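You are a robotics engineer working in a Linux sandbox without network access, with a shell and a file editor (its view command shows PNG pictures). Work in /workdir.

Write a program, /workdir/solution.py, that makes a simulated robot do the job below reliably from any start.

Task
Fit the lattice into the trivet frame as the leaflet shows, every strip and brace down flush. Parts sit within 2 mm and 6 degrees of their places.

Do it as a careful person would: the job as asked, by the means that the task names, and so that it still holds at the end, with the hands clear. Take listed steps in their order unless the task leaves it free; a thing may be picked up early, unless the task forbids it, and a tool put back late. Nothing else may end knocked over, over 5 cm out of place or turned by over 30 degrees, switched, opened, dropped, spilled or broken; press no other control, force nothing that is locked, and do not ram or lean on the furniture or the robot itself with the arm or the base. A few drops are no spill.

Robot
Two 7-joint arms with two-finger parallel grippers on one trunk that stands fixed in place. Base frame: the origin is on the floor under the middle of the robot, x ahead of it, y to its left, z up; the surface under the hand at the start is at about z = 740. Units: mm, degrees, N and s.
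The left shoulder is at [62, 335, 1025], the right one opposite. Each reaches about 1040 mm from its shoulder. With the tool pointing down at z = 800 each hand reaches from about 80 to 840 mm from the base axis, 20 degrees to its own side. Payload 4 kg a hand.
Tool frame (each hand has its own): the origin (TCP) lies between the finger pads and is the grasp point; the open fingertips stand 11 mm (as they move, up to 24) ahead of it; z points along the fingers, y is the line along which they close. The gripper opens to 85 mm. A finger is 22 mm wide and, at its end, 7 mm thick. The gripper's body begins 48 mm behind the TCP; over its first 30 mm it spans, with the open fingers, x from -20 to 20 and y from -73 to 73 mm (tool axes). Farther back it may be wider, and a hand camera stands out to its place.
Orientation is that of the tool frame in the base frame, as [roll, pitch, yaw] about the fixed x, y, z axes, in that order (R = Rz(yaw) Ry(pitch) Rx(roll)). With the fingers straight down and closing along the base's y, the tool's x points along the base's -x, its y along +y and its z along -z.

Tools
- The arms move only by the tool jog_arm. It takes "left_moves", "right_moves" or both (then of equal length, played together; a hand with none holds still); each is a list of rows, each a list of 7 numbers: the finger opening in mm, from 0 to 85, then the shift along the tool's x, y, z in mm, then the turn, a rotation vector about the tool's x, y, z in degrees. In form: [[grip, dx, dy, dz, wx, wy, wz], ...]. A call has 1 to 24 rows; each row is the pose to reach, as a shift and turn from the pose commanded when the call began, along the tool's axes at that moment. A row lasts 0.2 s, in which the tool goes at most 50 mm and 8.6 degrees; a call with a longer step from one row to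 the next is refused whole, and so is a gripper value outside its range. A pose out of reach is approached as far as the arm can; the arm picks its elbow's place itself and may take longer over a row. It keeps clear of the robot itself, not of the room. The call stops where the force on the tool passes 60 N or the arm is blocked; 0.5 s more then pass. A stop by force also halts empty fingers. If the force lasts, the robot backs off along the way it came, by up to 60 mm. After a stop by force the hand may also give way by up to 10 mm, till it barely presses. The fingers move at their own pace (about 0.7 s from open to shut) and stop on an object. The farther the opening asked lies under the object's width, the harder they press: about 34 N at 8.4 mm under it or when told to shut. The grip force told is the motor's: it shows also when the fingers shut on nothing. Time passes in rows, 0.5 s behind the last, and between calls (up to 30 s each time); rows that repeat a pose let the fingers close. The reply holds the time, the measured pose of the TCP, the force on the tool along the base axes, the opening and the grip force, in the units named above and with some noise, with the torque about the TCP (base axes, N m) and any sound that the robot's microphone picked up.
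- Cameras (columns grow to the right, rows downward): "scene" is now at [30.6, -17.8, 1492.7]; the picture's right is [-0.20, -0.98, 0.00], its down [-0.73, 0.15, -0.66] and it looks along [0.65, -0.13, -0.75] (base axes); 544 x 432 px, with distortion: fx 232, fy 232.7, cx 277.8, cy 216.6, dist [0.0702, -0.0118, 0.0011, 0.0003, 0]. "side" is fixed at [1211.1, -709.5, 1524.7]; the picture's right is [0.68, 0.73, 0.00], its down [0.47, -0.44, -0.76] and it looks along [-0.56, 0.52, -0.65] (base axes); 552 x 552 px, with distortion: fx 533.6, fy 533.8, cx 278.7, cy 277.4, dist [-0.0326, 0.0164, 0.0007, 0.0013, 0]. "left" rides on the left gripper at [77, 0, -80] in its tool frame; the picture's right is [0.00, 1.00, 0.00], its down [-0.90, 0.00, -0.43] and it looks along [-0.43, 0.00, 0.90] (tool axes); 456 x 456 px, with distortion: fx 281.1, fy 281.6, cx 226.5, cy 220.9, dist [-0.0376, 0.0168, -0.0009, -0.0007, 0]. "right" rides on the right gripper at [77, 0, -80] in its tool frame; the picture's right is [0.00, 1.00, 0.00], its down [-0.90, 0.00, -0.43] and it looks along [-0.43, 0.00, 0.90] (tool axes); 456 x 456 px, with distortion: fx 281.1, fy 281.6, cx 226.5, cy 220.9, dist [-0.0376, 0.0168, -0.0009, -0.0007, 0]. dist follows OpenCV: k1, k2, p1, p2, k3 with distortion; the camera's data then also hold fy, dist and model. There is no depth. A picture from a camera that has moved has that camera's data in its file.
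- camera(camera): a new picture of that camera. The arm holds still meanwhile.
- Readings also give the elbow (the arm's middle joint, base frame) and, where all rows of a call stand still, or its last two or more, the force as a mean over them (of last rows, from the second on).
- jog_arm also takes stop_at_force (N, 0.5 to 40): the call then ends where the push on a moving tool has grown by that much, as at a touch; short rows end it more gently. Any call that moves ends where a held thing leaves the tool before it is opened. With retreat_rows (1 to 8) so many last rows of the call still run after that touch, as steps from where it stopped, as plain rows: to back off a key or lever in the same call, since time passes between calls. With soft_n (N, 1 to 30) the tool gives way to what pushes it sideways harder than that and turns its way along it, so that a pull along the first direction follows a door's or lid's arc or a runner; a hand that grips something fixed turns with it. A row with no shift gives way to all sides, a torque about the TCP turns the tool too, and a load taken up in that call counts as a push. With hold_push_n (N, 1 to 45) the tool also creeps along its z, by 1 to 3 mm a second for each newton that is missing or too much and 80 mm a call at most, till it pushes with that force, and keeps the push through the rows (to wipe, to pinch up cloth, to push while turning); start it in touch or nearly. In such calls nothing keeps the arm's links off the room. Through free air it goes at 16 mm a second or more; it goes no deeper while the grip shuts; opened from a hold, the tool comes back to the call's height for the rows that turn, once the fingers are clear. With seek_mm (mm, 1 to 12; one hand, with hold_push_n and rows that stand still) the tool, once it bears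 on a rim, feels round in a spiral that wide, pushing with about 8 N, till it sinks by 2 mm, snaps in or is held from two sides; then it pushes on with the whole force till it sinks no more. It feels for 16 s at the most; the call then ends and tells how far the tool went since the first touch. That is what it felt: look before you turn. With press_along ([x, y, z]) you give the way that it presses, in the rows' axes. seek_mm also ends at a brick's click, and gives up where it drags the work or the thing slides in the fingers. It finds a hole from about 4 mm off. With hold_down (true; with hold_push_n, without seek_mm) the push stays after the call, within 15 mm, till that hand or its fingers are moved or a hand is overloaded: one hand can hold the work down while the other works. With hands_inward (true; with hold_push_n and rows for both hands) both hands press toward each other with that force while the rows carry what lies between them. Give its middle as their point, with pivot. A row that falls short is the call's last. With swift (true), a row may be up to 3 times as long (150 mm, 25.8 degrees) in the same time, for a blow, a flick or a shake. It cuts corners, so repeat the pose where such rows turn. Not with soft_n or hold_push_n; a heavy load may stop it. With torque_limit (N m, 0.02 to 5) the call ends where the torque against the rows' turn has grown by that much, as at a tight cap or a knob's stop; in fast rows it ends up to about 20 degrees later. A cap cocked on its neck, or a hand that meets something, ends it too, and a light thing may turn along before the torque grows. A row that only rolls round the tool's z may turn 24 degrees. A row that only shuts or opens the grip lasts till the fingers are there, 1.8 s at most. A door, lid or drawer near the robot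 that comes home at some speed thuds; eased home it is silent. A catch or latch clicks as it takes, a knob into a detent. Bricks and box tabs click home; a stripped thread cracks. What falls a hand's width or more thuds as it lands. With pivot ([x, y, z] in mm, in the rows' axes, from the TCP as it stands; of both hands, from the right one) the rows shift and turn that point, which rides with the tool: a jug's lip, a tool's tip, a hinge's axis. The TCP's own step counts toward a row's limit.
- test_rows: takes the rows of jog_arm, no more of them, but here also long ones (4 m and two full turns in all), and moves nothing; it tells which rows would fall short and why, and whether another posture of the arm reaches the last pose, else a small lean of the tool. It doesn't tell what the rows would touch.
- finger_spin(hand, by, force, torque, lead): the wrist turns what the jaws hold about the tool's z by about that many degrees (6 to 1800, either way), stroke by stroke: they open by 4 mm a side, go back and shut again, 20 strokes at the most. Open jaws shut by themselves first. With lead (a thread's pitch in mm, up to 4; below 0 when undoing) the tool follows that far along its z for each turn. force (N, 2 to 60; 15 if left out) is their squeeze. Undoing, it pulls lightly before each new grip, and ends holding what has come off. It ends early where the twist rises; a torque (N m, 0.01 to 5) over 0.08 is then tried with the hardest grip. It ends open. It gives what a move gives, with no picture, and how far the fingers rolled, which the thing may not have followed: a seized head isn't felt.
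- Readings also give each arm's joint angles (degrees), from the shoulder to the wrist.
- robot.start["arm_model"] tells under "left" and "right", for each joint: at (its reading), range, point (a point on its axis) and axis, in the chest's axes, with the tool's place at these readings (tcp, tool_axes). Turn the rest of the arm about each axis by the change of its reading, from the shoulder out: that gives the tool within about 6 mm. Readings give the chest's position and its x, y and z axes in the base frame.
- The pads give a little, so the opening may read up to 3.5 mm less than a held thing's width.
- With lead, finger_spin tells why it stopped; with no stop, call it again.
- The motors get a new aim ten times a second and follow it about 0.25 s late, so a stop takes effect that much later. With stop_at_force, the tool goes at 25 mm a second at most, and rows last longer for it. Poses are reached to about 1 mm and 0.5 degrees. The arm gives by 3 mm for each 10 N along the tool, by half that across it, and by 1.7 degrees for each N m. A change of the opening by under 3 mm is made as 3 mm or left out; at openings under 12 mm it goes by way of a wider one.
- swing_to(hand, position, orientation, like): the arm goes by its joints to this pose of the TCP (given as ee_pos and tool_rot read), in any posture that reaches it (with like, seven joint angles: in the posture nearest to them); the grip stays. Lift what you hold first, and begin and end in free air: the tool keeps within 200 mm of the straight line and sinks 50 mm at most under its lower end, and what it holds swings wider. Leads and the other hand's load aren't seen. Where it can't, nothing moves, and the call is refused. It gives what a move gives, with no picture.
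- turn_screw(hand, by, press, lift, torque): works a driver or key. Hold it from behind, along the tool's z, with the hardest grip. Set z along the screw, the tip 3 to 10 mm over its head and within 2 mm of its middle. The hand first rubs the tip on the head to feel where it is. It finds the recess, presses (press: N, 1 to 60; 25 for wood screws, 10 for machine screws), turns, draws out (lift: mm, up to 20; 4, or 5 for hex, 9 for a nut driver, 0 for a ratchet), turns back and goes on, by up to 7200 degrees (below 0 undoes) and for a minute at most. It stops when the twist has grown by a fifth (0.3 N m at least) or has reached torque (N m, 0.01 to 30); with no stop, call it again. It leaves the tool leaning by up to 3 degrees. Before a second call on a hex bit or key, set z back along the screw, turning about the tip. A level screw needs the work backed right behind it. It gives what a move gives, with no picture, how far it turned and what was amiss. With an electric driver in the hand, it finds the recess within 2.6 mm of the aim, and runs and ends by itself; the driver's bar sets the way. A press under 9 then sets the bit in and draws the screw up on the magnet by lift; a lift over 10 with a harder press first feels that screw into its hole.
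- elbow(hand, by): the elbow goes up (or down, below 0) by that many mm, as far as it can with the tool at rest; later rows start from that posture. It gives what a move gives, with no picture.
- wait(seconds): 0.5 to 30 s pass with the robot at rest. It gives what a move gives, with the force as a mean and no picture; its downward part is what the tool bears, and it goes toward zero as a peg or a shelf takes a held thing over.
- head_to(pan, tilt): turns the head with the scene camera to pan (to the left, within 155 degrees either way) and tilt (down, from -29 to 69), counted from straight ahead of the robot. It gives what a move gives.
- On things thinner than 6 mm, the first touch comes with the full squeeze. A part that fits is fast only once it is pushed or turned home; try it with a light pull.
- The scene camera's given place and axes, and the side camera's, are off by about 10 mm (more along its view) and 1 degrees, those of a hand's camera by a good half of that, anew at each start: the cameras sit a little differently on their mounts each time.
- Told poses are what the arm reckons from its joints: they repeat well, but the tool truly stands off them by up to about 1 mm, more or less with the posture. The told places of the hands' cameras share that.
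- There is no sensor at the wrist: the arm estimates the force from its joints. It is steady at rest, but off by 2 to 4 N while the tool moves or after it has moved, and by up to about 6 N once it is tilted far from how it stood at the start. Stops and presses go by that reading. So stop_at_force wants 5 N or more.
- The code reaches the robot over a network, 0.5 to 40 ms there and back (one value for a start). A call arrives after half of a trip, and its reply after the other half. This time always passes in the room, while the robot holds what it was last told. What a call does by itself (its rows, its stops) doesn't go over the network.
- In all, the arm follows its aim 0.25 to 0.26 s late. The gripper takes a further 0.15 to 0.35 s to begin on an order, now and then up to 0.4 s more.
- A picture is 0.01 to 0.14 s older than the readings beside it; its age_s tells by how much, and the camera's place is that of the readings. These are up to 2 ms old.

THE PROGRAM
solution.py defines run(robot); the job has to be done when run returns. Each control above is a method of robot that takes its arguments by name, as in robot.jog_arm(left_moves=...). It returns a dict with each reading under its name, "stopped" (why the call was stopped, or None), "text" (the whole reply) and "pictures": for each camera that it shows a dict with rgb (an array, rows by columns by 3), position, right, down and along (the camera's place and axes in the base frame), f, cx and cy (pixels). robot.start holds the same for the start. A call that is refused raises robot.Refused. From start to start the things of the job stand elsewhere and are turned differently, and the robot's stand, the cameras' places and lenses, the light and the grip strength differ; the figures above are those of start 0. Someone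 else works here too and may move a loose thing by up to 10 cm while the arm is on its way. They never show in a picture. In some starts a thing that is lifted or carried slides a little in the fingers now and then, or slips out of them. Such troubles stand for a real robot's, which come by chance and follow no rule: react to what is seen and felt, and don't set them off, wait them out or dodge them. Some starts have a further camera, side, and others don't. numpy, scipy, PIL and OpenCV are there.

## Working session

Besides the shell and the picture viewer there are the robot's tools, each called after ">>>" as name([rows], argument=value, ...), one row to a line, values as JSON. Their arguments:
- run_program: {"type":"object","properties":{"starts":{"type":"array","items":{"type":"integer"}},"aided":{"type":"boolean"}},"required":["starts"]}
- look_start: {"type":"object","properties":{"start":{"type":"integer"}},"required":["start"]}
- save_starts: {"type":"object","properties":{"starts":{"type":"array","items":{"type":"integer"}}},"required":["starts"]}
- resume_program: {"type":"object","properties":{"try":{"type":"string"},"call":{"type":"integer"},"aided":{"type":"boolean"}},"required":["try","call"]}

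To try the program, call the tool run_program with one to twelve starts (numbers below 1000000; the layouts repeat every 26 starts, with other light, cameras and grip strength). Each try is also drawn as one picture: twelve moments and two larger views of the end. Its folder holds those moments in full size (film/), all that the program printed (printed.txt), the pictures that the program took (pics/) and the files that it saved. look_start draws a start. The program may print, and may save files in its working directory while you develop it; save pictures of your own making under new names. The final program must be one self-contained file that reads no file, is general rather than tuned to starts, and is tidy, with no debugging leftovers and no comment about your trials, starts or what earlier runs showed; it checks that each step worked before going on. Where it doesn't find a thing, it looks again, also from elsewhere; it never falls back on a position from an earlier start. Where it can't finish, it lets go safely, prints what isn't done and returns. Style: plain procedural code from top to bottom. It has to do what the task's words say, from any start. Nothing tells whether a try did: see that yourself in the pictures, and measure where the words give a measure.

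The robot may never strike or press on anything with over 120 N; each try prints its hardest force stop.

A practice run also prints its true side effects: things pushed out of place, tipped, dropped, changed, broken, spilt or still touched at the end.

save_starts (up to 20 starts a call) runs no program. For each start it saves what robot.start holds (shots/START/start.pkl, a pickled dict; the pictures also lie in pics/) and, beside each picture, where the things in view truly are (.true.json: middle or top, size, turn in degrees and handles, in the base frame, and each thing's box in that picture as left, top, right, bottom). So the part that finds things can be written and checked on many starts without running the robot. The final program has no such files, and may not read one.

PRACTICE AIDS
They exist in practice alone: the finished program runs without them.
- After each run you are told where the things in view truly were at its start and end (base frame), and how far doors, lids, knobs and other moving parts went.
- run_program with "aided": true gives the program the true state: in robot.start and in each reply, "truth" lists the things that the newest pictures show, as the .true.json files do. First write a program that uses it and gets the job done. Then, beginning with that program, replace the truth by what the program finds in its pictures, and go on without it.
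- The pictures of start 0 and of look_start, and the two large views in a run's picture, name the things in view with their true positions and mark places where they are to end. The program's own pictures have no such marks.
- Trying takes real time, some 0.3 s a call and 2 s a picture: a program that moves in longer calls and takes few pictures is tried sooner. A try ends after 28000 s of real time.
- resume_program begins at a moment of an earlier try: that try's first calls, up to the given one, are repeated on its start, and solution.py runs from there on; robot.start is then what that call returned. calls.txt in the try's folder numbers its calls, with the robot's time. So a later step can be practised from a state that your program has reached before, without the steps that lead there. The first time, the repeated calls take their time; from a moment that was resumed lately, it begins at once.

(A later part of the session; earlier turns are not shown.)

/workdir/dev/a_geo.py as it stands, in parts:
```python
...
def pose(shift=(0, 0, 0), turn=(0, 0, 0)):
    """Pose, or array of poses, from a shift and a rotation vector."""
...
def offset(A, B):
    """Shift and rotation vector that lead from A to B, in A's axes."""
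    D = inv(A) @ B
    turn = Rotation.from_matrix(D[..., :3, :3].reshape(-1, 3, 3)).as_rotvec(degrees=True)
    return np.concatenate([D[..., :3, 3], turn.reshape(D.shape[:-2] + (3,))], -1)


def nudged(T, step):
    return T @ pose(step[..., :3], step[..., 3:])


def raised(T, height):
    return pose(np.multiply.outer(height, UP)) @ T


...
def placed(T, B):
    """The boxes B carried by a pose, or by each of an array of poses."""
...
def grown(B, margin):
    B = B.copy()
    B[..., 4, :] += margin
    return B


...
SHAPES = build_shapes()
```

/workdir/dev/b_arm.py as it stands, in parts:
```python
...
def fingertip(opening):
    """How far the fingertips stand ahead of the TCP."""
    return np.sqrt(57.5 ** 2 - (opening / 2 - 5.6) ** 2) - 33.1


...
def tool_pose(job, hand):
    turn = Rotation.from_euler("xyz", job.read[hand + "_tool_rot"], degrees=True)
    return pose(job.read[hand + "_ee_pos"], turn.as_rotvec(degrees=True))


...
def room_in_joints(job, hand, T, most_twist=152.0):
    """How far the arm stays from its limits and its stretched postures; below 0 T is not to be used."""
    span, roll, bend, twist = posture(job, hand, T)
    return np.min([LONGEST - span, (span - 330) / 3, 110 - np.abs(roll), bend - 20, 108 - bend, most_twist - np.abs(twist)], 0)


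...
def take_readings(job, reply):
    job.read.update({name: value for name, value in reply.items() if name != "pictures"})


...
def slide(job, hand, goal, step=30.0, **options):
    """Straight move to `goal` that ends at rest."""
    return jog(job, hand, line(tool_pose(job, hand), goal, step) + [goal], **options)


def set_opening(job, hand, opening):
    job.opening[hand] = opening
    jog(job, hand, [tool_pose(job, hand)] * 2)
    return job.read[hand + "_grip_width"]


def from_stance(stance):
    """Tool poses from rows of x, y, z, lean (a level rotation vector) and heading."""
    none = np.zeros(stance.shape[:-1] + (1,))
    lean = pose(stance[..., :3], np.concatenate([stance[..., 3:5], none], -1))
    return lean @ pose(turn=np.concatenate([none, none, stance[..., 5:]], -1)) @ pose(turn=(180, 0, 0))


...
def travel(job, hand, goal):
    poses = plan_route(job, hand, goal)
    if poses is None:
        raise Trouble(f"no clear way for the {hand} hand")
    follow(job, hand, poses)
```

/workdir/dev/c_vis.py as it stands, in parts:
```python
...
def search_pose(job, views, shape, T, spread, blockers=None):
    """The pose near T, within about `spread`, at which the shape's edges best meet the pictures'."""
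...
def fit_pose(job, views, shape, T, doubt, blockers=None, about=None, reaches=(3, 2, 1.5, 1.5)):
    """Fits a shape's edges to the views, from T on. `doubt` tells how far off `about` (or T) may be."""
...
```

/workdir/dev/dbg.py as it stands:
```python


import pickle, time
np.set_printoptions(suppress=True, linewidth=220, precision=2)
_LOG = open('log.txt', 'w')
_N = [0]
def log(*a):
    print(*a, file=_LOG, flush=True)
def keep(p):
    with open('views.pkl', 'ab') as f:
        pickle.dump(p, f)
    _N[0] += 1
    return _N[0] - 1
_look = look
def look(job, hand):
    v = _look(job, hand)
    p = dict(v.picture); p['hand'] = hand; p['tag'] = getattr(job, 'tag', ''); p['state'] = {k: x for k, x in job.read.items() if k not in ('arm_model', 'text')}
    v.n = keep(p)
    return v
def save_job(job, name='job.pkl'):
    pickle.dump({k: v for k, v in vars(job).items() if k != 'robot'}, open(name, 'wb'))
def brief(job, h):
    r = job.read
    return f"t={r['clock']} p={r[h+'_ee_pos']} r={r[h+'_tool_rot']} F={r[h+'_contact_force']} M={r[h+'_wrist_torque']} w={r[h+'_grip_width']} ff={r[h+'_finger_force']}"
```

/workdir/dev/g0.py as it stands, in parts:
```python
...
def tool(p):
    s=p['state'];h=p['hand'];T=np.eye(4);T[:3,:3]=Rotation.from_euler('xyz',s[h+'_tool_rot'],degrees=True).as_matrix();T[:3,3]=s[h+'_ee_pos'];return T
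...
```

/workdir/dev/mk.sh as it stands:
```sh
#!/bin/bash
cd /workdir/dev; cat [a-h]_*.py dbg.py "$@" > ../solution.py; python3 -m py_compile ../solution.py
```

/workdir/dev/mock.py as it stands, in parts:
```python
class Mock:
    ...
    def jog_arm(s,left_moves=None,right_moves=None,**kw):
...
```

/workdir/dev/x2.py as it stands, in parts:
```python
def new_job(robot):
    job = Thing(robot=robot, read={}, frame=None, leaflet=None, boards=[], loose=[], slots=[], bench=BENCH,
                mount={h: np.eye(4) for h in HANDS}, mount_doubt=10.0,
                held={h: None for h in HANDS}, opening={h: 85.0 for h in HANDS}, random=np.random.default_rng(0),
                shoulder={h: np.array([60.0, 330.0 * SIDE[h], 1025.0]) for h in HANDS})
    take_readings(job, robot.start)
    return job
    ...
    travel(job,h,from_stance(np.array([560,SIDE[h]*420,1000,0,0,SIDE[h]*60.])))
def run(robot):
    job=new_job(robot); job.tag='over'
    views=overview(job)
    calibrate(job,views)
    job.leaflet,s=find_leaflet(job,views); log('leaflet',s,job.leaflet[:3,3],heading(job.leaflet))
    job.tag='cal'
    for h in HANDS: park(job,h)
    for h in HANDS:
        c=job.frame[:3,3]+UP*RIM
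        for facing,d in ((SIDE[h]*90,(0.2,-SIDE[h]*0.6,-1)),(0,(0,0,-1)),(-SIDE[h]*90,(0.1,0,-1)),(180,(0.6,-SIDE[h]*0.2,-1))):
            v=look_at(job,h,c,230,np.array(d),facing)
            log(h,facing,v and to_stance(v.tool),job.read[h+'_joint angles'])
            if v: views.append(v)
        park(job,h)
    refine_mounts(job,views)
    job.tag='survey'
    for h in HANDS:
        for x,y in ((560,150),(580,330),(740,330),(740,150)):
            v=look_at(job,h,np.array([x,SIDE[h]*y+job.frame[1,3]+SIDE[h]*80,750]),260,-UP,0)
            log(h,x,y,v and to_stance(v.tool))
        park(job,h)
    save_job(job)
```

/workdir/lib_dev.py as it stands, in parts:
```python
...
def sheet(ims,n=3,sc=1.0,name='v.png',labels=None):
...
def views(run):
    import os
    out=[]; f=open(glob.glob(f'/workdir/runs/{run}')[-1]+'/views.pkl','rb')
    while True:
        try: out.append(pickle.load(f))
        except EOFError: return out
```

>>> run_program(starts=[21])

```text
start 21: the program ran to its end; ended at 104 s after 58 calls; force stops 0; side effects: none; picture: runs/008_start21/film.png
truly, at the start (base frame, mm): trivet frame middle [659.0, -64.0, 754.0], turned 76.0 degrees; bearer strip middle [755.0, -345.0, 760.0], turned 90.0 degrees; cross strip middle [623.0, -345.0, 760.0], turned 90.0 degrees; bearer strip middle [711.0, -345.0, 760.0], turned 90.0 degrees; cross strip middle [579.0, -345.0, 760.0], turned 90.0 degrees; bearer strip middle [667.0, -345.0, 760.0], turned 90.0 degrees; cross strip middle [535.0, -345.0, 760.0], turned 90.0 degrees; cherry brace middle [708.0, 275.0, 760.0], turned 77.0 degrees; cherry brace middle [738.0, 188.0, 760.0], turned -24.0 degrees; cherry brace middle [655.0, 221.0, 760.0], turned -90.0 degrees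; cherry brace middle [528.0, 267.0, 742.0], turned 108.0 degrees; cherry brace middle [764.0, 259.0, 760.0], turned 162.0 degrees; cherry brace middle [638.0, 289.0, 749.0], turned -15.0 degrees; cherry brace middle [606.0, 182.0, 760.0], turned 55.0 degrees; cherry brace middle [542.0, 136.0, 742.0], turned -76.0 degrees; trivet leaflet middle [388.0, -69.0, 873.0], turned 91.0 degrees
truly, at the end (base frame, mm): trivet frame middle [659.0, -64.0, 754.0], turned 76.0 degrees; bearer strip middle [755.0, -345.0, 760.0], turned 90.0 degrees; cross strip middle [623.0, -345.0, 760.0], turned 90.0 degrees; bearer strip middle [711.0, -345.0, 760.0], turned 90.0 degrees; cross strip middle [579.0, -345.0, 760.0], turned 90.0 degrees; bearer strip middle [667.0, -345.0, 760.0], turned 90.0 degrees; cross strip middle [535.0, -345.0, 760.0], turned 90.0 degrees; cherry brace middle [708.0, 275.0, 760.0], turned 77.0 degrees; cherry brace middle [738.0, 188.0, 760.0], turned -24.0 degrees; cherry brace middle [655.0, 221.0, 760.0], turned -90.0 degrees; cherry brace middle [528.0, 267.0, 742.0], turned 108.0 degrees; cherry brace middle [764.0, 259.0, 760.0], turned 162.0 degrees; cherry brace middle [638.0, 289.0, 749.0], turned -15.0 degrees; cherry brace middle [606.0, 182.0, 760.0], turned 55.0 degrees; cherry brace middle [542.0, 136.0, 742.0], turned -76.0 degrees; strip board middle [645.0, -345.0, 748.0], turned 90.0 degrees
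```

```bash
cd /workdir; cat runs/008_start21/log.txt | cut -c1-330; python3 - <<'E'
import lib_dev as L
P=L.views('008_start21'); print(len(P))
L.sheet([p['rgb'] for p in P if p['tag']=='survey'],4,1,'v.png')
E
```

```text
mount [np.float64(0.75), np.float64(0.67), np.float64(1.0), np.float64(0.82), np.float64(0.97), np.float64(1.0), np.float64(1.0), np.float64(1.0)] [4.44 4.5  6.63 1.25 1.57 1.18 0.97] [-11.06   1.78 -13.52   0.51   0.5    0.63] [-2.77  3.43  7.52  0.06  0.23  0.39] [657.78 -62.72 739.91] -13.623560030316979
mount [np.float64(0.76), np.float64(0.9), np.float64(1.0), np.float64(1.0), np.float64(0.97), np.float64(1.0), np.float64(1.0), np.float64(1.0)] [5.55 4.69 1.66 1.08 1.42 1.22 0.84] [-10.56   0.29 -14.11   0.3    0.47   0.56] [-2.75  3.46  7.53  0.06  0.23  0.39] [657.77 -62.8  739.92] -13.614451013585757
leaflet 0.7936029447529465 [481.62 -70.96 739.92] 0.746353604762063
left 90 [637.5  -47.7  912.4  -16.06  -7.87  89.94] [34.9, 48.0, 14.1, 61.1, -24.8, 59.2, -106.1]
left 0 [593.3  -63.   899.4   -0.17 -16.4    0.07] [44.1, 46.1, 6.0, 66.5, 7.4, 55.1, -44.0]
left -90 [638.6    0.9  897.8  -15.78  -7.74 -90.2 ] [10.8, 49.4, -29.1, 66.7, 14.3, 53.7, 55.2]
left 180 [ 642.9   -42.    912.     -8.02  -15.89 -179.75] [16.0, 52.0, -40.0, 63.5, 40.8, 58.8, 123.4]
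right -90 [636.7  -77.5  911.8   15.9   -7.99 -89.65] [13.5, 41.4, -7.0, 74.2, -10.0, 52.3, -102.6]
right 0 [593.9  -62.7  899.1   -0.08 -15.9   -0.3 ] [21.3, 38.4, -15.7, 83.8, 25.0, 47.8, -48.0]
right 90 [ 638.7  -127.6   899.     16.06   -7.77   90.07] [-13.3, 51.3, -52.0, 76.7, 32.1, 54.9, 53.1]
right 180 [642.1  -82.5  911.4    7.97 -16.16 179.96] [-7.4, 53.4, -62.1, 78.7, 57.4, 60.1, 119.8]
mount [np.float64(1.0), np.float64(0.9), np.float64(1.0), np.float64(1.0), np.float64(0.97), np.float64(1.0), np.float64(1.0), np.float64(1.0), np.float64(0.99), np.float64(1.0), np.float64(1.0), np.float64(1.0), np.float64(0.98), np.float64(1.0), np.float64(1.0), np.float64(0.99)] [0.61 0.45 0.82 0.62 0.96 1.03 0.35 1.09 0.72 0
mount [np.float64(1.0), np.float64(0.9), np.float64(1.0), np.float64(1.0), np.float64(0.97), np.float64(1.0), np.float64(1.0), np.float64(1.0), np.float64(0.99), np.float64(1.0), np.float64(1.0), np.float64(1.0), np.float64(0.98), np.float64(1.0), np.float64(1.0), np.float64(0.99)] [0.7  0.53 0.61 0.61 0.94 1.04 0.34 1.12 0.72 0
left 560 150 [493.8  165.7  911.3    0.07 -15.9   -0.09]
left 580 330 [514.  346.7 911.4  -0.  -15.9   0. ]
left 740 330 [674.6 346.6 912.    0.  -16.2  -0. ]
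left 740 150 [674.6  165.6  911.9    0.1  -16.2    0.01]
right 560 150 [ 493.3  -293.4   911.6     0.3   -16.2     0.04]
right 580 330 [ 515.   -474.5   911.8    -0.05  -16.1     0.19]
right 740 330 [ 673.9  -473.8   911.      0.06  -15.9     0.2 ]
right 740 150 [ 675.1  -293.5   911.4    -0.11  -16.     -0.4 ]
24
```

View /workdir/v.png

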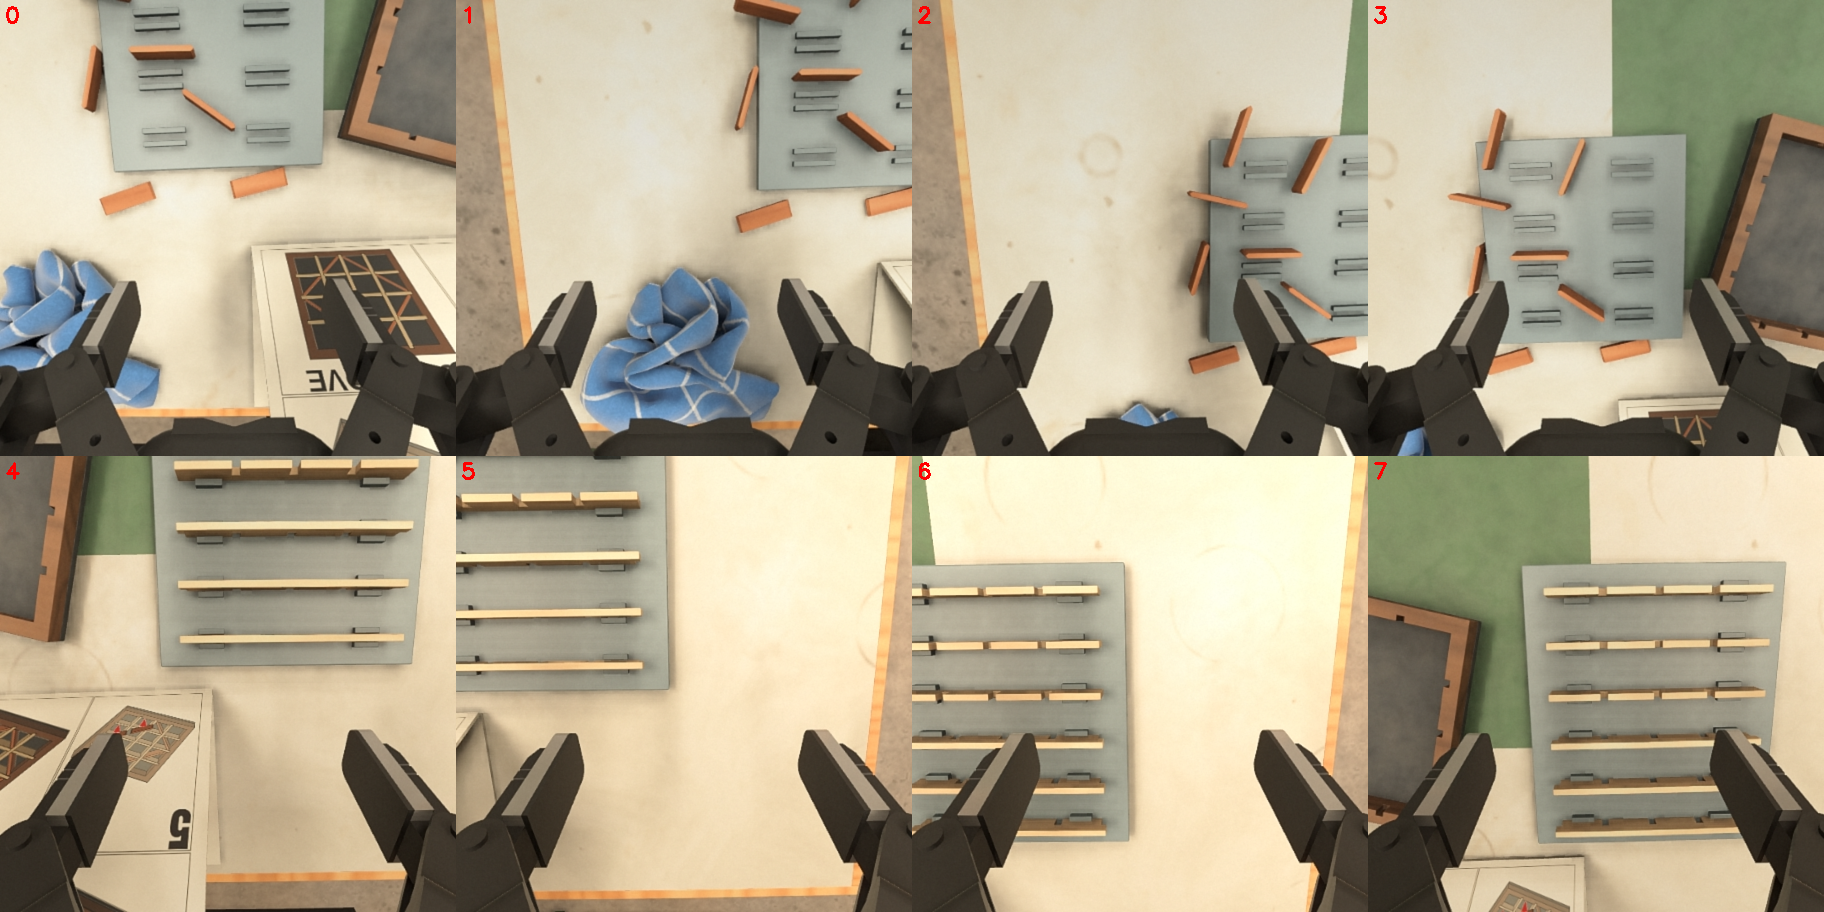

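```bash
cd /workdir; grep mount runs/008_start21/log.txt | tail -1 | cut -c270-; python3 - <<'E'
import lib_dev as L
P=L.views('008_start21')
L.sheet([p['rgb'] for p in P if p['tag']=='cal'],4,1,'v.png')
E
```

```text
loat64(0.99)] [0.7  0.53 0.61 0.61 0.94 1.04 0.34 1.12 0.72 0.46 0.67 0.69 0.61 0.51 0.64] [ -1.73  -3.95 -17.55  -0.16  -0.31   0.75] [-2.23  3.    7.8   0.04  0.06  0.85] [659.18 -63.92 739.72] -14.117291482161594
```

View /workdir/v.png

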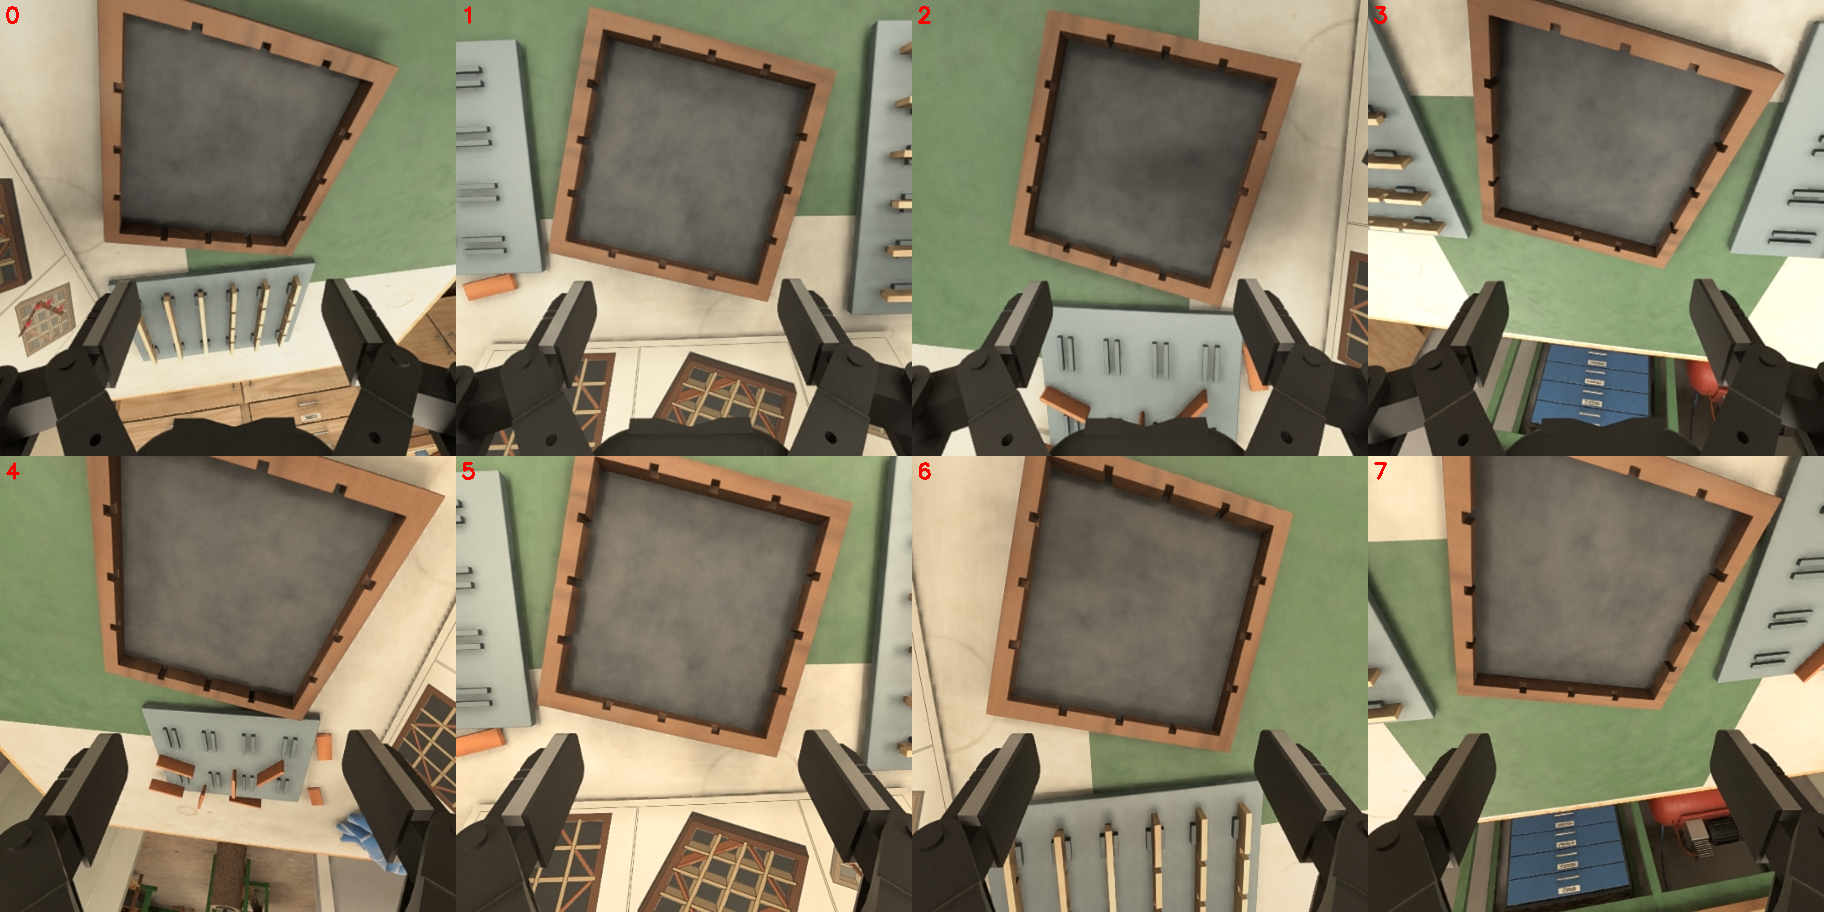

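```bash
cd /workdir/dev; python3 - <<'E'
import pickle,numpy as np,types
j=pickle.load(open('../runs/008_start21/job.pkl','rb'))
s=open('x2.py').read(); s=s[:s.index('def run(')]
s+='''def restore(robot):
    job=new_job(robot)
    job.mount={'left':np.array(%r),'right':np.array(%r)}
    job.frame=np.array(%r)@pose(turn=(0,0,90)); job.leaflet=np.array(%r); job.bench=%r; job.mount_doubt=1.5
    return job
def grip(u,depth,lean=0,flip=1,width=6):
    G=pose((u,0,9-depth),(0,lean,0))@pose(turn=(0,0,0 if flip>0 else 180))@pose(turn=(180,0,0))
    return G@pose((0,0,-fingertip(width)))
def best(job,h,Ts):
    Ts=np.array(Ts); r=room_in_joints(job,h,Ts); return int(np.argmax(r))
'''%(j['mount']['left'].tolist(),j['mount']['right'].tolist(),j['frame'].tolist(),j['leaflet'].tolist(),float(j['bench']))
open('x21.py','w').write(s)
E
cat > x3.py <<'E'
def measure(job,h,slot):
    v=look(job,h); part=job.held[h]
    P=v.tool@part.pose
    P=search_pose(job,[v],SHAPES[part.kind],P,(1,.6,1,.3,.5,.3))
    f=fit_pose(job,[v],SHAPES[part.kind],P,(3,2,3,1,2,1),about=v.tool@part.pose)
    g=fit_pose(job,[v],SHAPES['frame'],job.frame,(3,3,3,1,1,1),blockers=grown(placed(f.pose,SHAPES[part.kind]['solid']),1))
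    part.pose=inv(v.tool)@f.pose
    e=offset(g.pose@slot,f.pose)
    log('view',v.n,'inhand',offset(part.nominal,part.pose),round(f.support,2),f.count,'frame',offset(job.frame,g.pose),round(g.support,2),g.count,'err',e)
    return g.pose@slot@inv(part.pose)
def run(robot):
    job=restore(robot); h='right'
    P=pose((667,-345,760),(0,0,90)); slot=pose((0,0,19))
    Gs=[grip(0,12,0,f) for f in (1,-1)]
    G=Gs[best(job,h,[P@g for g in Gs])]
    job.opening[h]=22; travel(job,h,raised(P@G,60)); look(job,h)
    slide(job,h,P@G,10); log(brief(job,h)); look(job,h)
    set_opening(job,h,0); log(brief(job,h)); look(job,h)
    job.held[h]=Thing(kind='bearer',pose=inv(G),nominal=inv(G))
    slide(job,h,raised(tool_pose(job,h),70),10); log(brief(job,h)); look(job,h)
    cands=[slot,slot@pose(turn=(0,0,180))]
    slot=cands[best(job,h,[job.frame@s@G for s in cands])]
    travel(job,h,raised(job.frame@slot@G,70))
    T=measure(job,h,slot)
    slide(job,h,raised(T,26),10)
    T=measure(job,h,slot)
    slide(job,h,raised(T,23),10)
    T=measure(job,h,slot)
    slide(job,h,raised(T,20),10)
    T=measure(job,h,slot)
    for z in (18.5,17,15,12,8,4,2,0,-1.5):
        s=slide(job,h,raised(T,z),10); log(z,s,offset(T,tool_pose(job,h)),brief(job,h))
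        if abs(job.read[h+'_contact_force'][2])>12: break
    measure(job,h,slot)
E
./mk.sh x21.py x3.py
```

```text
(no output)
```

>>> resume_program(try="008_start21", call=58)

```text
start 21: the program ran to its end; ended at 129 s after 25 calls; force stops 0; side effects: trivet bearer is still touched; picture: runs/009_start21/film.png
truly, at the start (base frame, mm): trivet frame middle [659.0, -64.0, 754.0], turned 76.0 degrees; bearer strip middle [755.0, -345.0, 760.0], turned 90.0 degrees; cross strip middle [623.0, -345.0, 760.0], turned 90.0 degrees; bearer strip middle [711.0, -345.0, 760.0], turned 90.0 degrees; cross strip middle [579.0, -345.0, 760.0], turned 90.0 degrees; bearer strip middle [667.0, -345.0, 760.0], turned 90.0 degrees; cross strip middle [535.0, -345.0, 760.0], turned 90.0 degrees; cherry brace middle [708.0, 275.0, 760.0], turned 77.0 degrees; cherry brace middle [738.0, 188.0, 760.0], turned -24.0 degrees; cherry brace middle [655.0, 221.0, 760.0], turned -90.0 degrees; cherry brace middle [528.0, 267.0, 742.0], turned 108.0 degrees; cherry brace middle [764.0, 259.0, 760.0], turned 162.0 degrees; cherry brace middle [638.0, 289.0, 749.0], turned -15.0 degrees; cherry brace middle [606.0, 182.0, 760.0], turned 55.0 degrees; cherry brace middle [542.0, 136.0, 742.0], turned -76.0 degrees; trivet leaflet middle [388.0, -69.0, 873.0], turned 91.0 degrees
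truly, at the end (base frame, mm): trivet frame middle [659.0, -64.0, 754.0], turned 76.0 degrees; bearer strip middle [755.0, -345.0, 760.0], turned 90.0 degrees; cross strip middle [623.0, -345.0, 760.0], turned 90.0 degrees; bearer strip middle [711.0, -345.0, 760.0], turned 90.0 degrees; cross strip middle [579.0, -345.0, 760.0], turned 90.0 degrees; bearer strip middle [659.0, -64.0, 767.0], turned -104.0 degrees; cross strip middle [535.0, -345.0, 760.0], turned 90.0 degrees; cherry brace middle [708.0, 275.0, 760.0], turned 77.0 degrees; cherry brace middle [738.0, 188.0, 760.0], turned -24.0 degrees; cherry brace middle [655.0, 221.0, 760.0], turned -90.0 degrees; cherry brace middle [528.0, 267.0, 742.0], turned 108.0 degrees; cherry brace middle [764.0, 259.0, 760.0], turned 162.0 degrees; cherry brace middle [638.0, 289.0, 749.0], turned -15.0 degrees; cherry brace middle [606.0, 182.0, 760.0], turned 55.0 degrees; cherry brace middle [542.0, 136.0, 742.0], turned -76.0 degrees; brace board middle [661.0, 178.0, 748.0], turned 91.0 degrees
```

```bash
cd /workdir; cat runs/009_start21/log.txt | cut -c1-260; python3 - <<'E'
import lib_dev as L
P=L.views('009_start21')
L.sheet([P[i]['rgb'] for i in (1,2,3,4,7,8)],3,1.3,'v.png')
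E
```

```text
t=108.8 p=[666.1, -345.2, 781.3] r=[-179.8, -0.1, -89.8] F=[-0.9, 1.4, 2.0] M=[-0.11, -0.2, 0.06] w=22.4 ff=0.0
t=110.3 p=[667.2, -345.2, 781.4] r=[-179.8, -0.1, -89.8] F=[-1.6, 2.3, 2.6] M=[-0.29, -0.29, 0.0] w=6.1 ff=40.6
t=112.7 p=[667.0, -344.9, 851.5] r=[179.8, -0.1, -89.8] F=[-1.1, 0.5, 0.3] M=[0.04, -0.31, -0.14] w=6.1 ff=40.4
view 4 inhand [ 1.2  -0.05 -1.01 -0.08 -0.71 -0.14] 0.85 101 frame [-0.29  0.09 -0.32 -0.06  0.05  0.01] 0.87 397 err [ 0.93  1.28 69.84 -0.14 -0.56 -0.33]
view 5 inhand [ 1.22  0.29 -1.05 -0.1  -0.76 -0.06] 0.94 99 frame [-0.36 -0.12 -0.03 -0.05 -0.17 -0.02] 0.99 220 err [-0.06  0.05 25.01  0.25 -0.33  0.17]
view 6 inhand [ 1.1   0.1  -0.67 -0.09 -0.86 -0.04] 0.94 97 frame [-0.37  0.12  0.21 -0.08 -0.13 -0.01] 1.0 218 err [-0.61  0.1  23.64 -0.07 -0.09 -0.11]
view 7 inhand [ 1.39  0.32 -1.04 -0.06 -0.78 -0.02] 0.93 100 frame [-0.49 -0.26  0.02 -0.04 -0.17  0.02] 0.99 198 err [ 0.39  0.19 19.66 -0.09 -0.05 -0.12]
18.5 None [  0.07   0.2  -18.66   0.09  -0.05   0.13] t=123.5 p=[659.3, -63.7, 799.8] r=[180.0, -0.9, 75.8] F=[-0.2, 2.0, 1.2] M=[-0.2, -0.09, 0.04] w=6.1 ff=40.6
17 None [  0.95  -0.65 -16.15  -0.3    0.35  -0.37] t=124.4 p=[658.7, -62.6, 797.3] r=[179.6, -1.3, 76.3] F=[-1.6, 1.6, 2.6] M=[-0.12, -0.25, -0.13] w=6.1 ff=40.8
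15 None [ -0.15  -0.07 -15.46   0.19  -0.05   0.13] t=125.3 p=[659.0, -63.8, 796.6] r=[-179.9, -0.9, 75.8] F=[-1.3, 2.8, 1.1] M=[-0.19, -0.3, 0.08] w=6.1 ff=41.0
12 None [ -0.16   0.02 -13.66   0.09   0.35   0.13] t=126.2 p=[659.1, -63.8, 794.8] r=[-180.0, -1.3, 75.8] F=[-2.5, -0.5, 6.7] M=[0.26, -0.25, 0.12] w=6.1 ff=40.6
8 None [-0.01  0.07 -9.16 -0.11 -0.15  0.03] t=127.2 p=[659.2, -63.6, 790.3] r=[179.8, -0.8, 75.9] F=[-3.9, -2.7, 6.8] M=[0.36, -0.19, 0.05] w=6.1 ff=40.6
4 None [-0.17 -0.01 -6.86 -0.21 -0.15  0.03] t=128.1 p=[659.1, -63.7, 788.0] r=[179.7, -0.8, 75.9] F=[-5.0, -1.8, 10.8] M=[0.1, -0.19, 0.05] w=6.1 ff=40.8
2 None [-0.24  0.11 -6.86  0.19 -0.15  0.03] t=129.0 p=[659.2, -63.8, 788.0] r=[-179.9, -0.8, 75.9] F=[-8.6, -3.6, 17.4] M=[-0.07, -0.21, 0.08] w=6.1 ff=40.9
view 8 inhand [ 1.6   0.18 -0.22 -0.04  1.82 -0.2 ] 0.85 102 frame [-0.36  0.02 -0.03 -0.11 -0.14 -0.03] 0.97 146 err [ 0.75  0.2   7.72 -0.25  2.47 -0.16]
```

View /workdir/v.png

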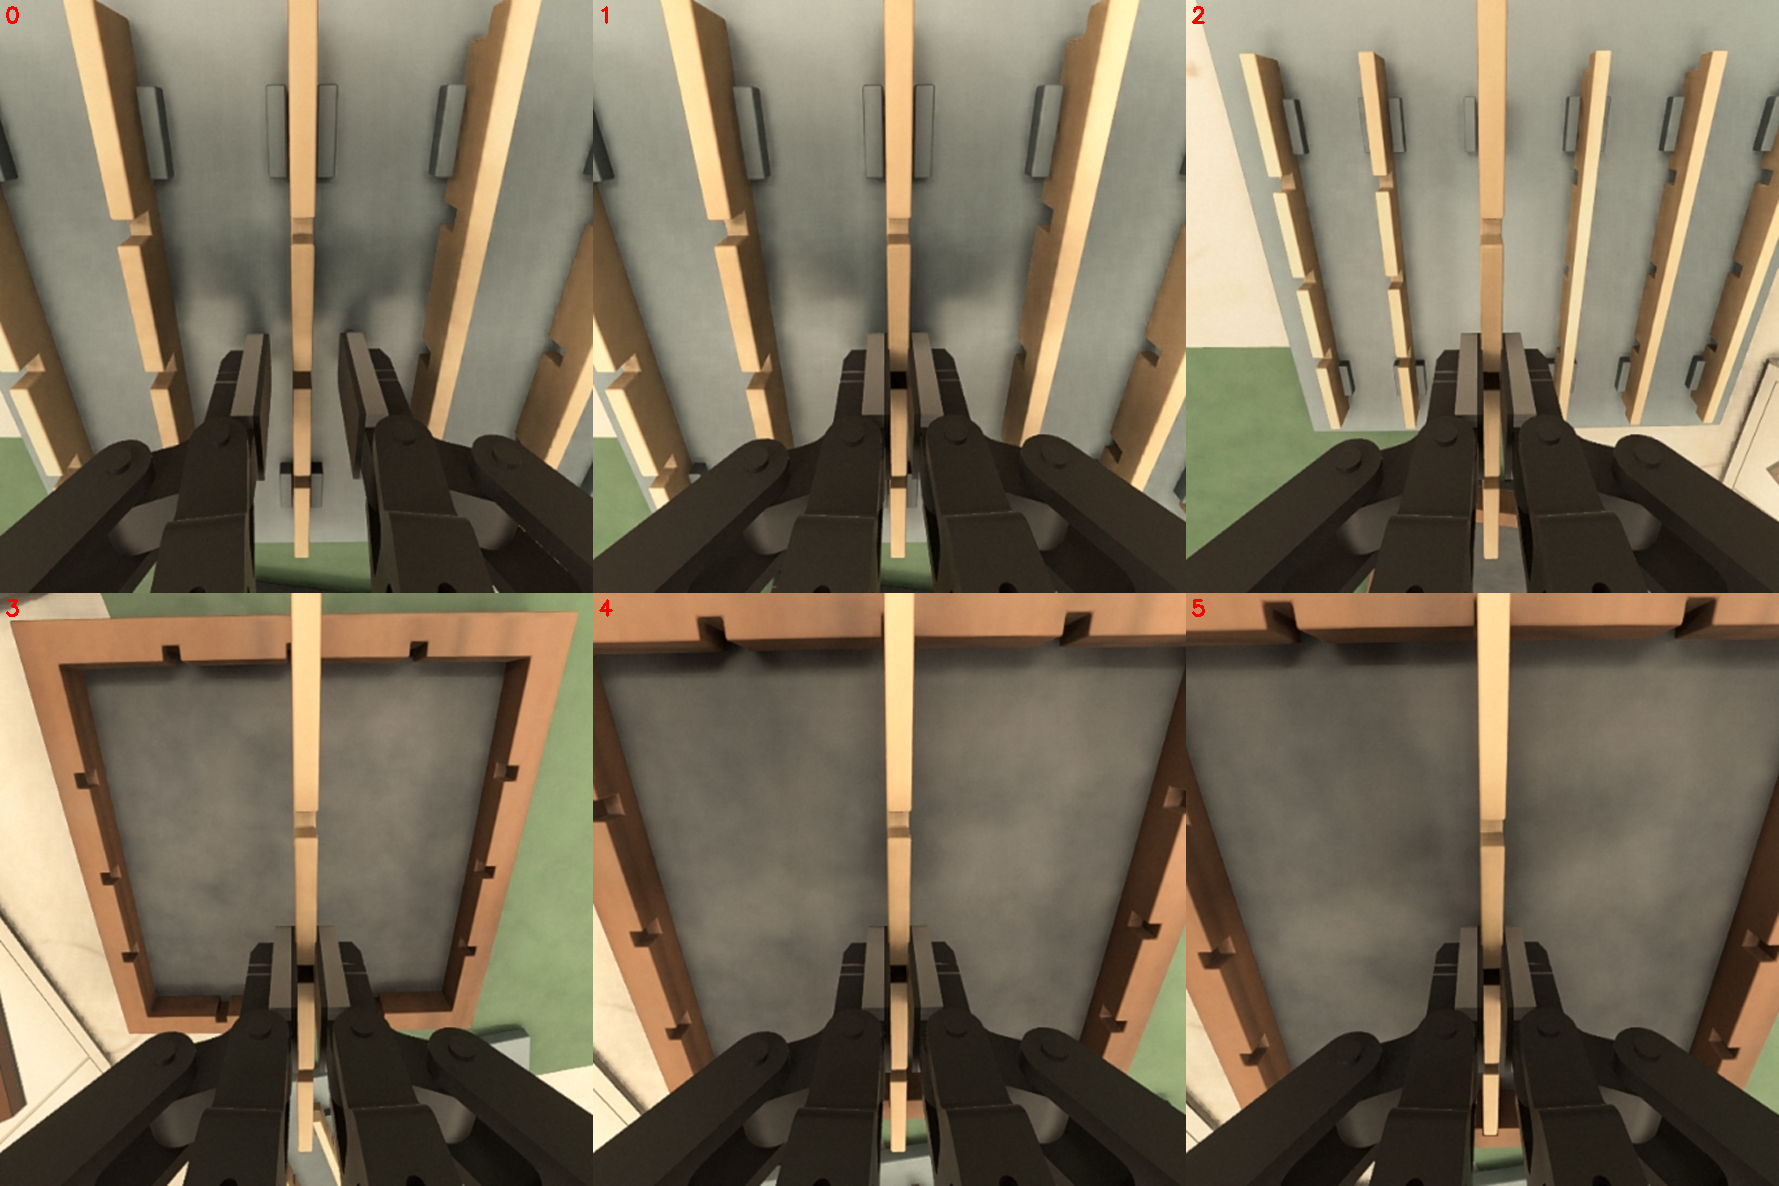

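```bash
cd /workdir/dev; cat > x4.py <<'E'
def run(robot):
    job=restore(robot); h='right'
    travel(job,h,from_stance(np.array([650,-70,880,0,0,76.])))
    take_readings(job,robot.wait(seconds=1.0))
    C=tool_pose(job,h)
    def do(rows,tag,**kw):
        nonlocal C
        rows=np.array(rows,float); before=tool_pose(job,h)
        take_readings(job,robot.jog_arm(right_moves=[[85.0]+r for r in rows.tolist()],**kw))
        C=nudged(C,rows[-1]); a=offset(C,tool_pose(job,h))
        take_readings(job,robot.wait(seconds=0.5))
        log(tag,rows[-1],len(rows),'moved',offset(before,tool_pose(job,h)),'err',offset(C,tool_pose(job,h)),'late',round(norm((a-offset(C,tool_pose(job,h)))[:3]),2))
    z=[0]*6
    for i in range(4): do([[0,0,.4,0,0,0]],'z')
    for i in range(4): do([[.4,.4,.4,0,0,0]],'xyz')
    for i in range(4): do([[0,0,0,0,0,.2]],'rz')
    for d in (1.2,1.5,2,2.5,3,4,6): do([[.3,-.3,d,.1,.1,-.1]],'one')
    for d in (1.2,1.5,2,2.5,3,4,6): do([[-.3,.3,-d,-.1,-.1,.1]]*2,'two')
    for d in (3,3,5,5): do([[0,0,-d,0,0,0],[.3,.2,0,0,0,.1],[.3,.2,0,0,0,.1]],'bounce')
    for d in (3,3,5,5): do([[0,0,-d,0,0,0],[0,0,-d,0,0,0],[-.3,-.2,0,0,0,-.1],[-.3,-.2,0,0,0,-.1]],'bounce2')
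    for d in (10,-10,20,-20): do([[0,0,d/2,0,0,0],[.3,.2,d,0,0,.1],[.3,.2,d,0,0,.1]],'long')
    for d in (5,-5): do([[.3,.2,d,0,0,.1]],'saf',stop_at_force=8)
E
./mk.sh x21.py x4.py
```

```text
(no output)
```

>>> resume_program(try="008_start21", call=58)

```text
start 21: the program ran to its end; ended at 186 s after 82 calls; force stops 0; side effects: none; picture: runs/010_start21/film.png
truly, at the start (base frame, mm): trivet frame middle [659.0, -64.0, 754.0], turned 76.0 degrees; bearer strip middle [755.0, -345.0, 760.0], turned 90.0 degrees; cross strip middle [623.0, -345.0, 760.0], turned 90.0 degrees; bearer strip middle [711.0, -345.0, 760.0], turned 90.0 degrees; cross strip middle [579.0, -345.0, 760.0], turned 90.0 degrees; bearer strip middle [667.0, -345.0, 760.0], turned 90.0 degrees; cross strip middle [535.0, -345.0, 760.0], turned 90.0 degrees; cherry brace middle [708.0, 275.0, 760.0], turned 77.0 degrees; cherry brace middle [738.0, 188.0, 760.0], turned -24.0 degrees; cherry brace middle [655.0, 221.0, 760.0], turned -90.0 degrees; cherry brace middle [528.0, 267.0, 742.0], turned 108.0 degrees; cherry brace middle [764.0, 259.0, 760.0], turned 162.0 degrees; cherry brace middle [638.0, 289.0, 749.0], turned -15.0 degrees; cherry brace middle [606.0, 182.0, 760.0], turned 55.0 degrees; cherry brace middle [542.0, 136.0, 742.0], turned -76.0 degrees; trivet leaflet middle [388.0, -69.0, 873.0], turned 91.0 degrees
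truly, at the end (base frame, mm): trivet frame middle [659.0, -64.0, 754.0], turned 76.0 degrees; bearer strip middle [755.0, -345.0, 760.0], turned 90.0 degrees; cross strip middle [623.0, -345.0, 760.0], turned 90.0 degrees; bearer strip middle [711.0, -345.0, 760.0], turned 90.0 degrees; cross strip middle [579.0, -345.0, 760.0], turned 90.0 degrees; bearer strip middle [667.0, -345.0, 760.0], turned 90.0 degrees; cross strip middle [535.0, -345.0, 760.0], turned 90.0 degrees; cherry brace middle [708.0, 275.0, 760.0], turned 77.0 degrees; cherry brace middle [738.0, 188.0, 760.0], turned -24.0 degrees; cherry brace middle [655.0, 221.0, 760.0], turned -90.0 degrees; cherry brace middle [528.0, 267.0, 742.0], turned 108.0 degrees; cherry brace middle [764.0, 259.0, 760.0], turned 162.0 degrees; cherry brace middle [638.0, 289.0, 749.0], turned -15.0 degrees; cherry brace middle [606.0, 182.0, 760.0], turned 55.0 degrees; cherry brace middle [542.0, 136.0, 742.0], turned -76.0 degrees; trivet leaflet middle [388.0, -69.0, 873.0], turned 91.0 degrees
```

```bash
cd /workdir; cat runs/010_start21/log.txt | tr -s ' '
```

```text
z [0. 0. 0.4 0. 0. 0. ] 1 moved [ 0.02 0.1 0. -0. -0. 0. ] err [ 0.02 0.1 -0.4 -0. -0. 0. ] late 0.0
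z [0. 0. 0.4 0. 0. 0. ] 1 moved [-0.02 -0.1 -0. -0. -0. 0. ] err [ 0. 0. -0.8 -0. -0. 0. ] late 0.0
z [0. 0. 0.4 0. 0. 0. ] 1 moved [-0.12 -0.08 0.9 -0. -0. 0. ] err [-0.12 -0.08 -0.3 -0. -0. 0. ] late 0.0
z [0. 0. 0.4 0. 0. 0. ] 1 moved [-0. 0. 0. -0. -0. 0.] err [-0.12 -0.08 -0.7 -0. -0. 0. ] late 0.0
xyz [0.4 0.4 0.4 0. 0. 0. ] 1 moved [-0. 0. 0. -0. -0. 0.] err [-0.52 -0.48 -1.1 -0. -0. 0. ] late 0.0
xyz [0.4 0.4 0.4 0. 0. 0. ] 1 moved [ 1.23 0.83 0.91 -0. -0. 0. ] err [ 0.31 -0.05 -0.6 -0. -0. 0. ] late 0.22
xyz [0.4 0.4 0.4 0. 0. 0. ] 1 moved [ 0.1 -0.02 0.1 -0. -0. 0. ] err [ 0.01 -0.47 -0.9 -0. -0. 0. ] late 0.0
xyz [0.4 0.4 0.4 0. 0. 0. ] 1 moved [ 0.04 1.02 0.9 -0. -0. 0. ] err [-0.35 0.14 -0.39 -0. -0. 0. ] late 0.32
rz [0. 0. 0. 0. 0. 0.2] 1 moved [-0.02 -0.1 0.1 -0. -0. 0. ] err [-0.37 0.05 -0.29 0. -0. -0.2 ] late 0.0
rz [0. 0. 0. 0. 0. 0.2] 1 moved [ 0.02 0.1 0. -0. -0. 0.5 ] err [-0.35 0.14 -0.29 -0. -0. 0.1 ] late 0.14
rz [0. 0. 0. 0. 0. 0.2] 1 moved [ 0. 0. -0. 0. -0. -0.] err [-0.35 0.14 -0.29 -0. -0. -0.1 ] late 0.1
rz [0. 0. 0. 0. 0. 0.2] 1 moved [ 0. 0. -0. 0. -0. -0.] err [-0.35 0.15 -0.29 -0. -0. -0.3 ] late 0.0
one [ 0.3 -0.3 1.2 0.1 0.1 -0.1] 1 moved [ 0.92 -0.44 1. 0. -0. -0. ] err [ 0.27 -0. -0.49 -0.1 -0.1 -0.2 ] late 0.14
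one [ 0.3 -0.3 1.5 0.1 0.1 -0.1] 1 moved [-0.05 -0.61 1.6 0. -0. -0. ] err [-0.09 -0.31 -0.39 -0.2 -0.2 -0.1 ] late 0.52
one [ 0.3 -0.3 2. 0.1 0.1 -0.1] 1 moved [-0.05 0.21 2.1 0.5 -0.1 0. ] err [-0.45 0.2 -0.29 0.2 -0.4 0. ] late 0.22
one [ 0.3 -0.3 2.5 0.1 0.1 -0.1] 1 moved [ 0.82 -1.23 1.91 0. 0. 0. ] err [ 0.06 -0.73 -0.88 0.1 -0.5 0.1 ] late 0.52
one [ 0.3 -0.3 3. 0.1 0.1 -0.1] 1 moved [ 0.15 0.19 3.2 0.1 0.5 -0. ] err [-0.12 -0.26 -0.68 0.1 -0.1 0.2 ] late 0.2
one [ 0.3 -0.3 4. 0.1 0.1 -0.1] 1 moved [ 0.23 -0.56 3.91 -0. 0. 0. ] err [-0.19 -0.52 -0.78 -0. -0.2 0.3 ] late 0.64
one [ 0.3 -0.3 6. 0.1 0.1 -0.1] 1 moved [ 0.41 -0.18 5.91 -0.1 -0. -0.5 ] err [-0.1 -0.4 -0.87 -0.19 -0.31 -0.1 ] late 0.55
two [-0.3 0.3 -1.2 -0.1 -0.1 0.1] 2 moved [-0.21 -0.05 -0.9 0.1 0. -0. ] err [-0.01 -0.75 -0.57 0. -0.21 -0.2 ] late 0.14
two [-0.3 0.3 -1.5 -0.1 -0.1 0.1] 2 moved [ 0.06 0.59 -1.7 -0. -0. -0. ] err [ 0.36 -0.46 -0.78 0.1 -0.11 -0.3 ] late 0.0
two [-0.3 0.3 -2. -0.1 -0.1 0.1] 2 moved [-0.88 0.1 -1.91 -0. 0. 0.5 ] err [-0.22 -0.64 -0.69 0.2 -0. 0.1 ] late 0.33
two [-0.3 0.3 -2.5 -0.1 -0.1 0.1] 2 moved [ 0. 0.71 -2.61 -0.2 -0.5 0. ] err [ 0.08 -0.22 -0.79 0.1 -0.4 0. ] late 0.2
two [-0.3 0.3 -3. -0.1 -0.1 0.1] 2 moved [-0.17 0.14 -2.5 -0. -0. -0. ] err [ 0.22 -0.38 -0.3 0.2 -0.3 -0.1 ] late 0.14
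two [-0.3 0.3 -4. -0.1 -0.1 0.1] 2 moved [-0.89 0.94 -4.1 -0. -0. -0. ] err [-0.35 0.27 -0.4 0.3 -0.2 -0.2 ] late 0.22
two [-0.3 0.3 -6. -0.1 -0.1 0.1] 2 moved [ 0.1 -0.46 -6.1 -0.4 0.1 0.5 ] err [ 0.07 -0.46 -0.5 -0. -0. 0.2 ] late 0.24
bounce [0.3 0.2 0. 0. 0. 0.1] 3 moved [ 0.13 0.48 -0.1 0. -0. -0. ] err [-0.11 -0.17 -0.6 -0. -0. 0.1 ] late 0.1
bounce [0.3 0.2 0. 0. 0. 0.1] 3 moved [ 0.56 0.16 0.2 0. -0. -0. ] err [ 0.15 -0.21 -0.4 -0. -0. -0. ] late 0.14
bounce [0.3 0.2 0. 0. 0. 0.1] 3 moved [ 0.12 0.07 -0.3 0. -0. -0. ] err [-0.03 -0.34 -0.7 -0. -0. -0.1 ] late 0.22
bounce [0.3 0.2 0. 0. 0. 0.1] 3 moved [ 0.32 0.43 0.3 0. -0. -0. ] err [-0.01 -0.11 -0.39 -0. -0. -0.2 ] late 0.1
bounce2 [-0.3 -0.2 0. 0. 0. -0.1] 4 moved [ 0. 0. -0.5 0. -0. -0. ] err [ 0.3 0.1 -0.89 -0. -0. -0.1 ] late 0.32
bounce2 [-0.3 -0.2 0. 0. 0. -0.1] 4 moved [-1.1 -0.64 -0.1 0. -0. -0. ] err [-0.5 -0.34 -1. -0. -0. -0. ] late 0.22
bounce2 [-0.3 -0.2 0. 0. 0. -0.1] 4 moved [ 0.39 -0.1 0.5 0. -0. -0. ] err [ 0.18 -0.25 -0.5 -0. -0. 0.1 ] late 0.41
bounce2 [-0.3 -0.2 0. 0. 0. -0.1] 4 moved [-0.88 -0.18 -0. 0. -0. -0. ] err [-0.39 -0.23 -0.5 -0. -0. 0.2 ] late 0.37
long [ 0.3 0.2 10. 0. 0. 0.1] 3 moved [ 0.4 0.37 9.9 0. -0. -0. ] err [-0.3 -0.06 -0.6 -0. -0. 0.1 ] late 0.41
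long [ 0.3 0.2 -10. 0. 0. 0.1] 3 moved [ 0.73 0.37 -10. 0. -0. -0. ] err [ 0.13 0.11 -0.6 -0. -0. -0. ] late 0.14
long [ 0.3 0.2 20. 0. 0. 0.1] 3 moved [ 0.18 -0.02 19.8 0.1 -0.2 -0. ] err [ 0.01 -0.11 -0.8 0.1 -0.2 -0.1 ] late 0.47
long [ 0.3 0.2 -20. 0. 0. 0.1] 3 moved [ -0.05 0.35 -19.3 -0. 0. -0. ] err [-0.27 0.07 -0.09 0.1 -0.2 -0.2 ] late 0.42
saf [0.3 0.2 5. 0. 0. 0.1] 1 moved [ 0.81 -0.12 4.3 -0. 0. -0. ] err [ 0.22 -0.26 -0.79 0.1 -0.2 -0.3 ] late 0.14
saf [ 0.3 0.2 -5. 0. 0. 0.1] 1 moved [-0.15 0.25 -4.7 0. -0. 0.5 ] err [-0.21 -0.19 -0.49 0.1 -0.21 0.1 ] late 0.1
```

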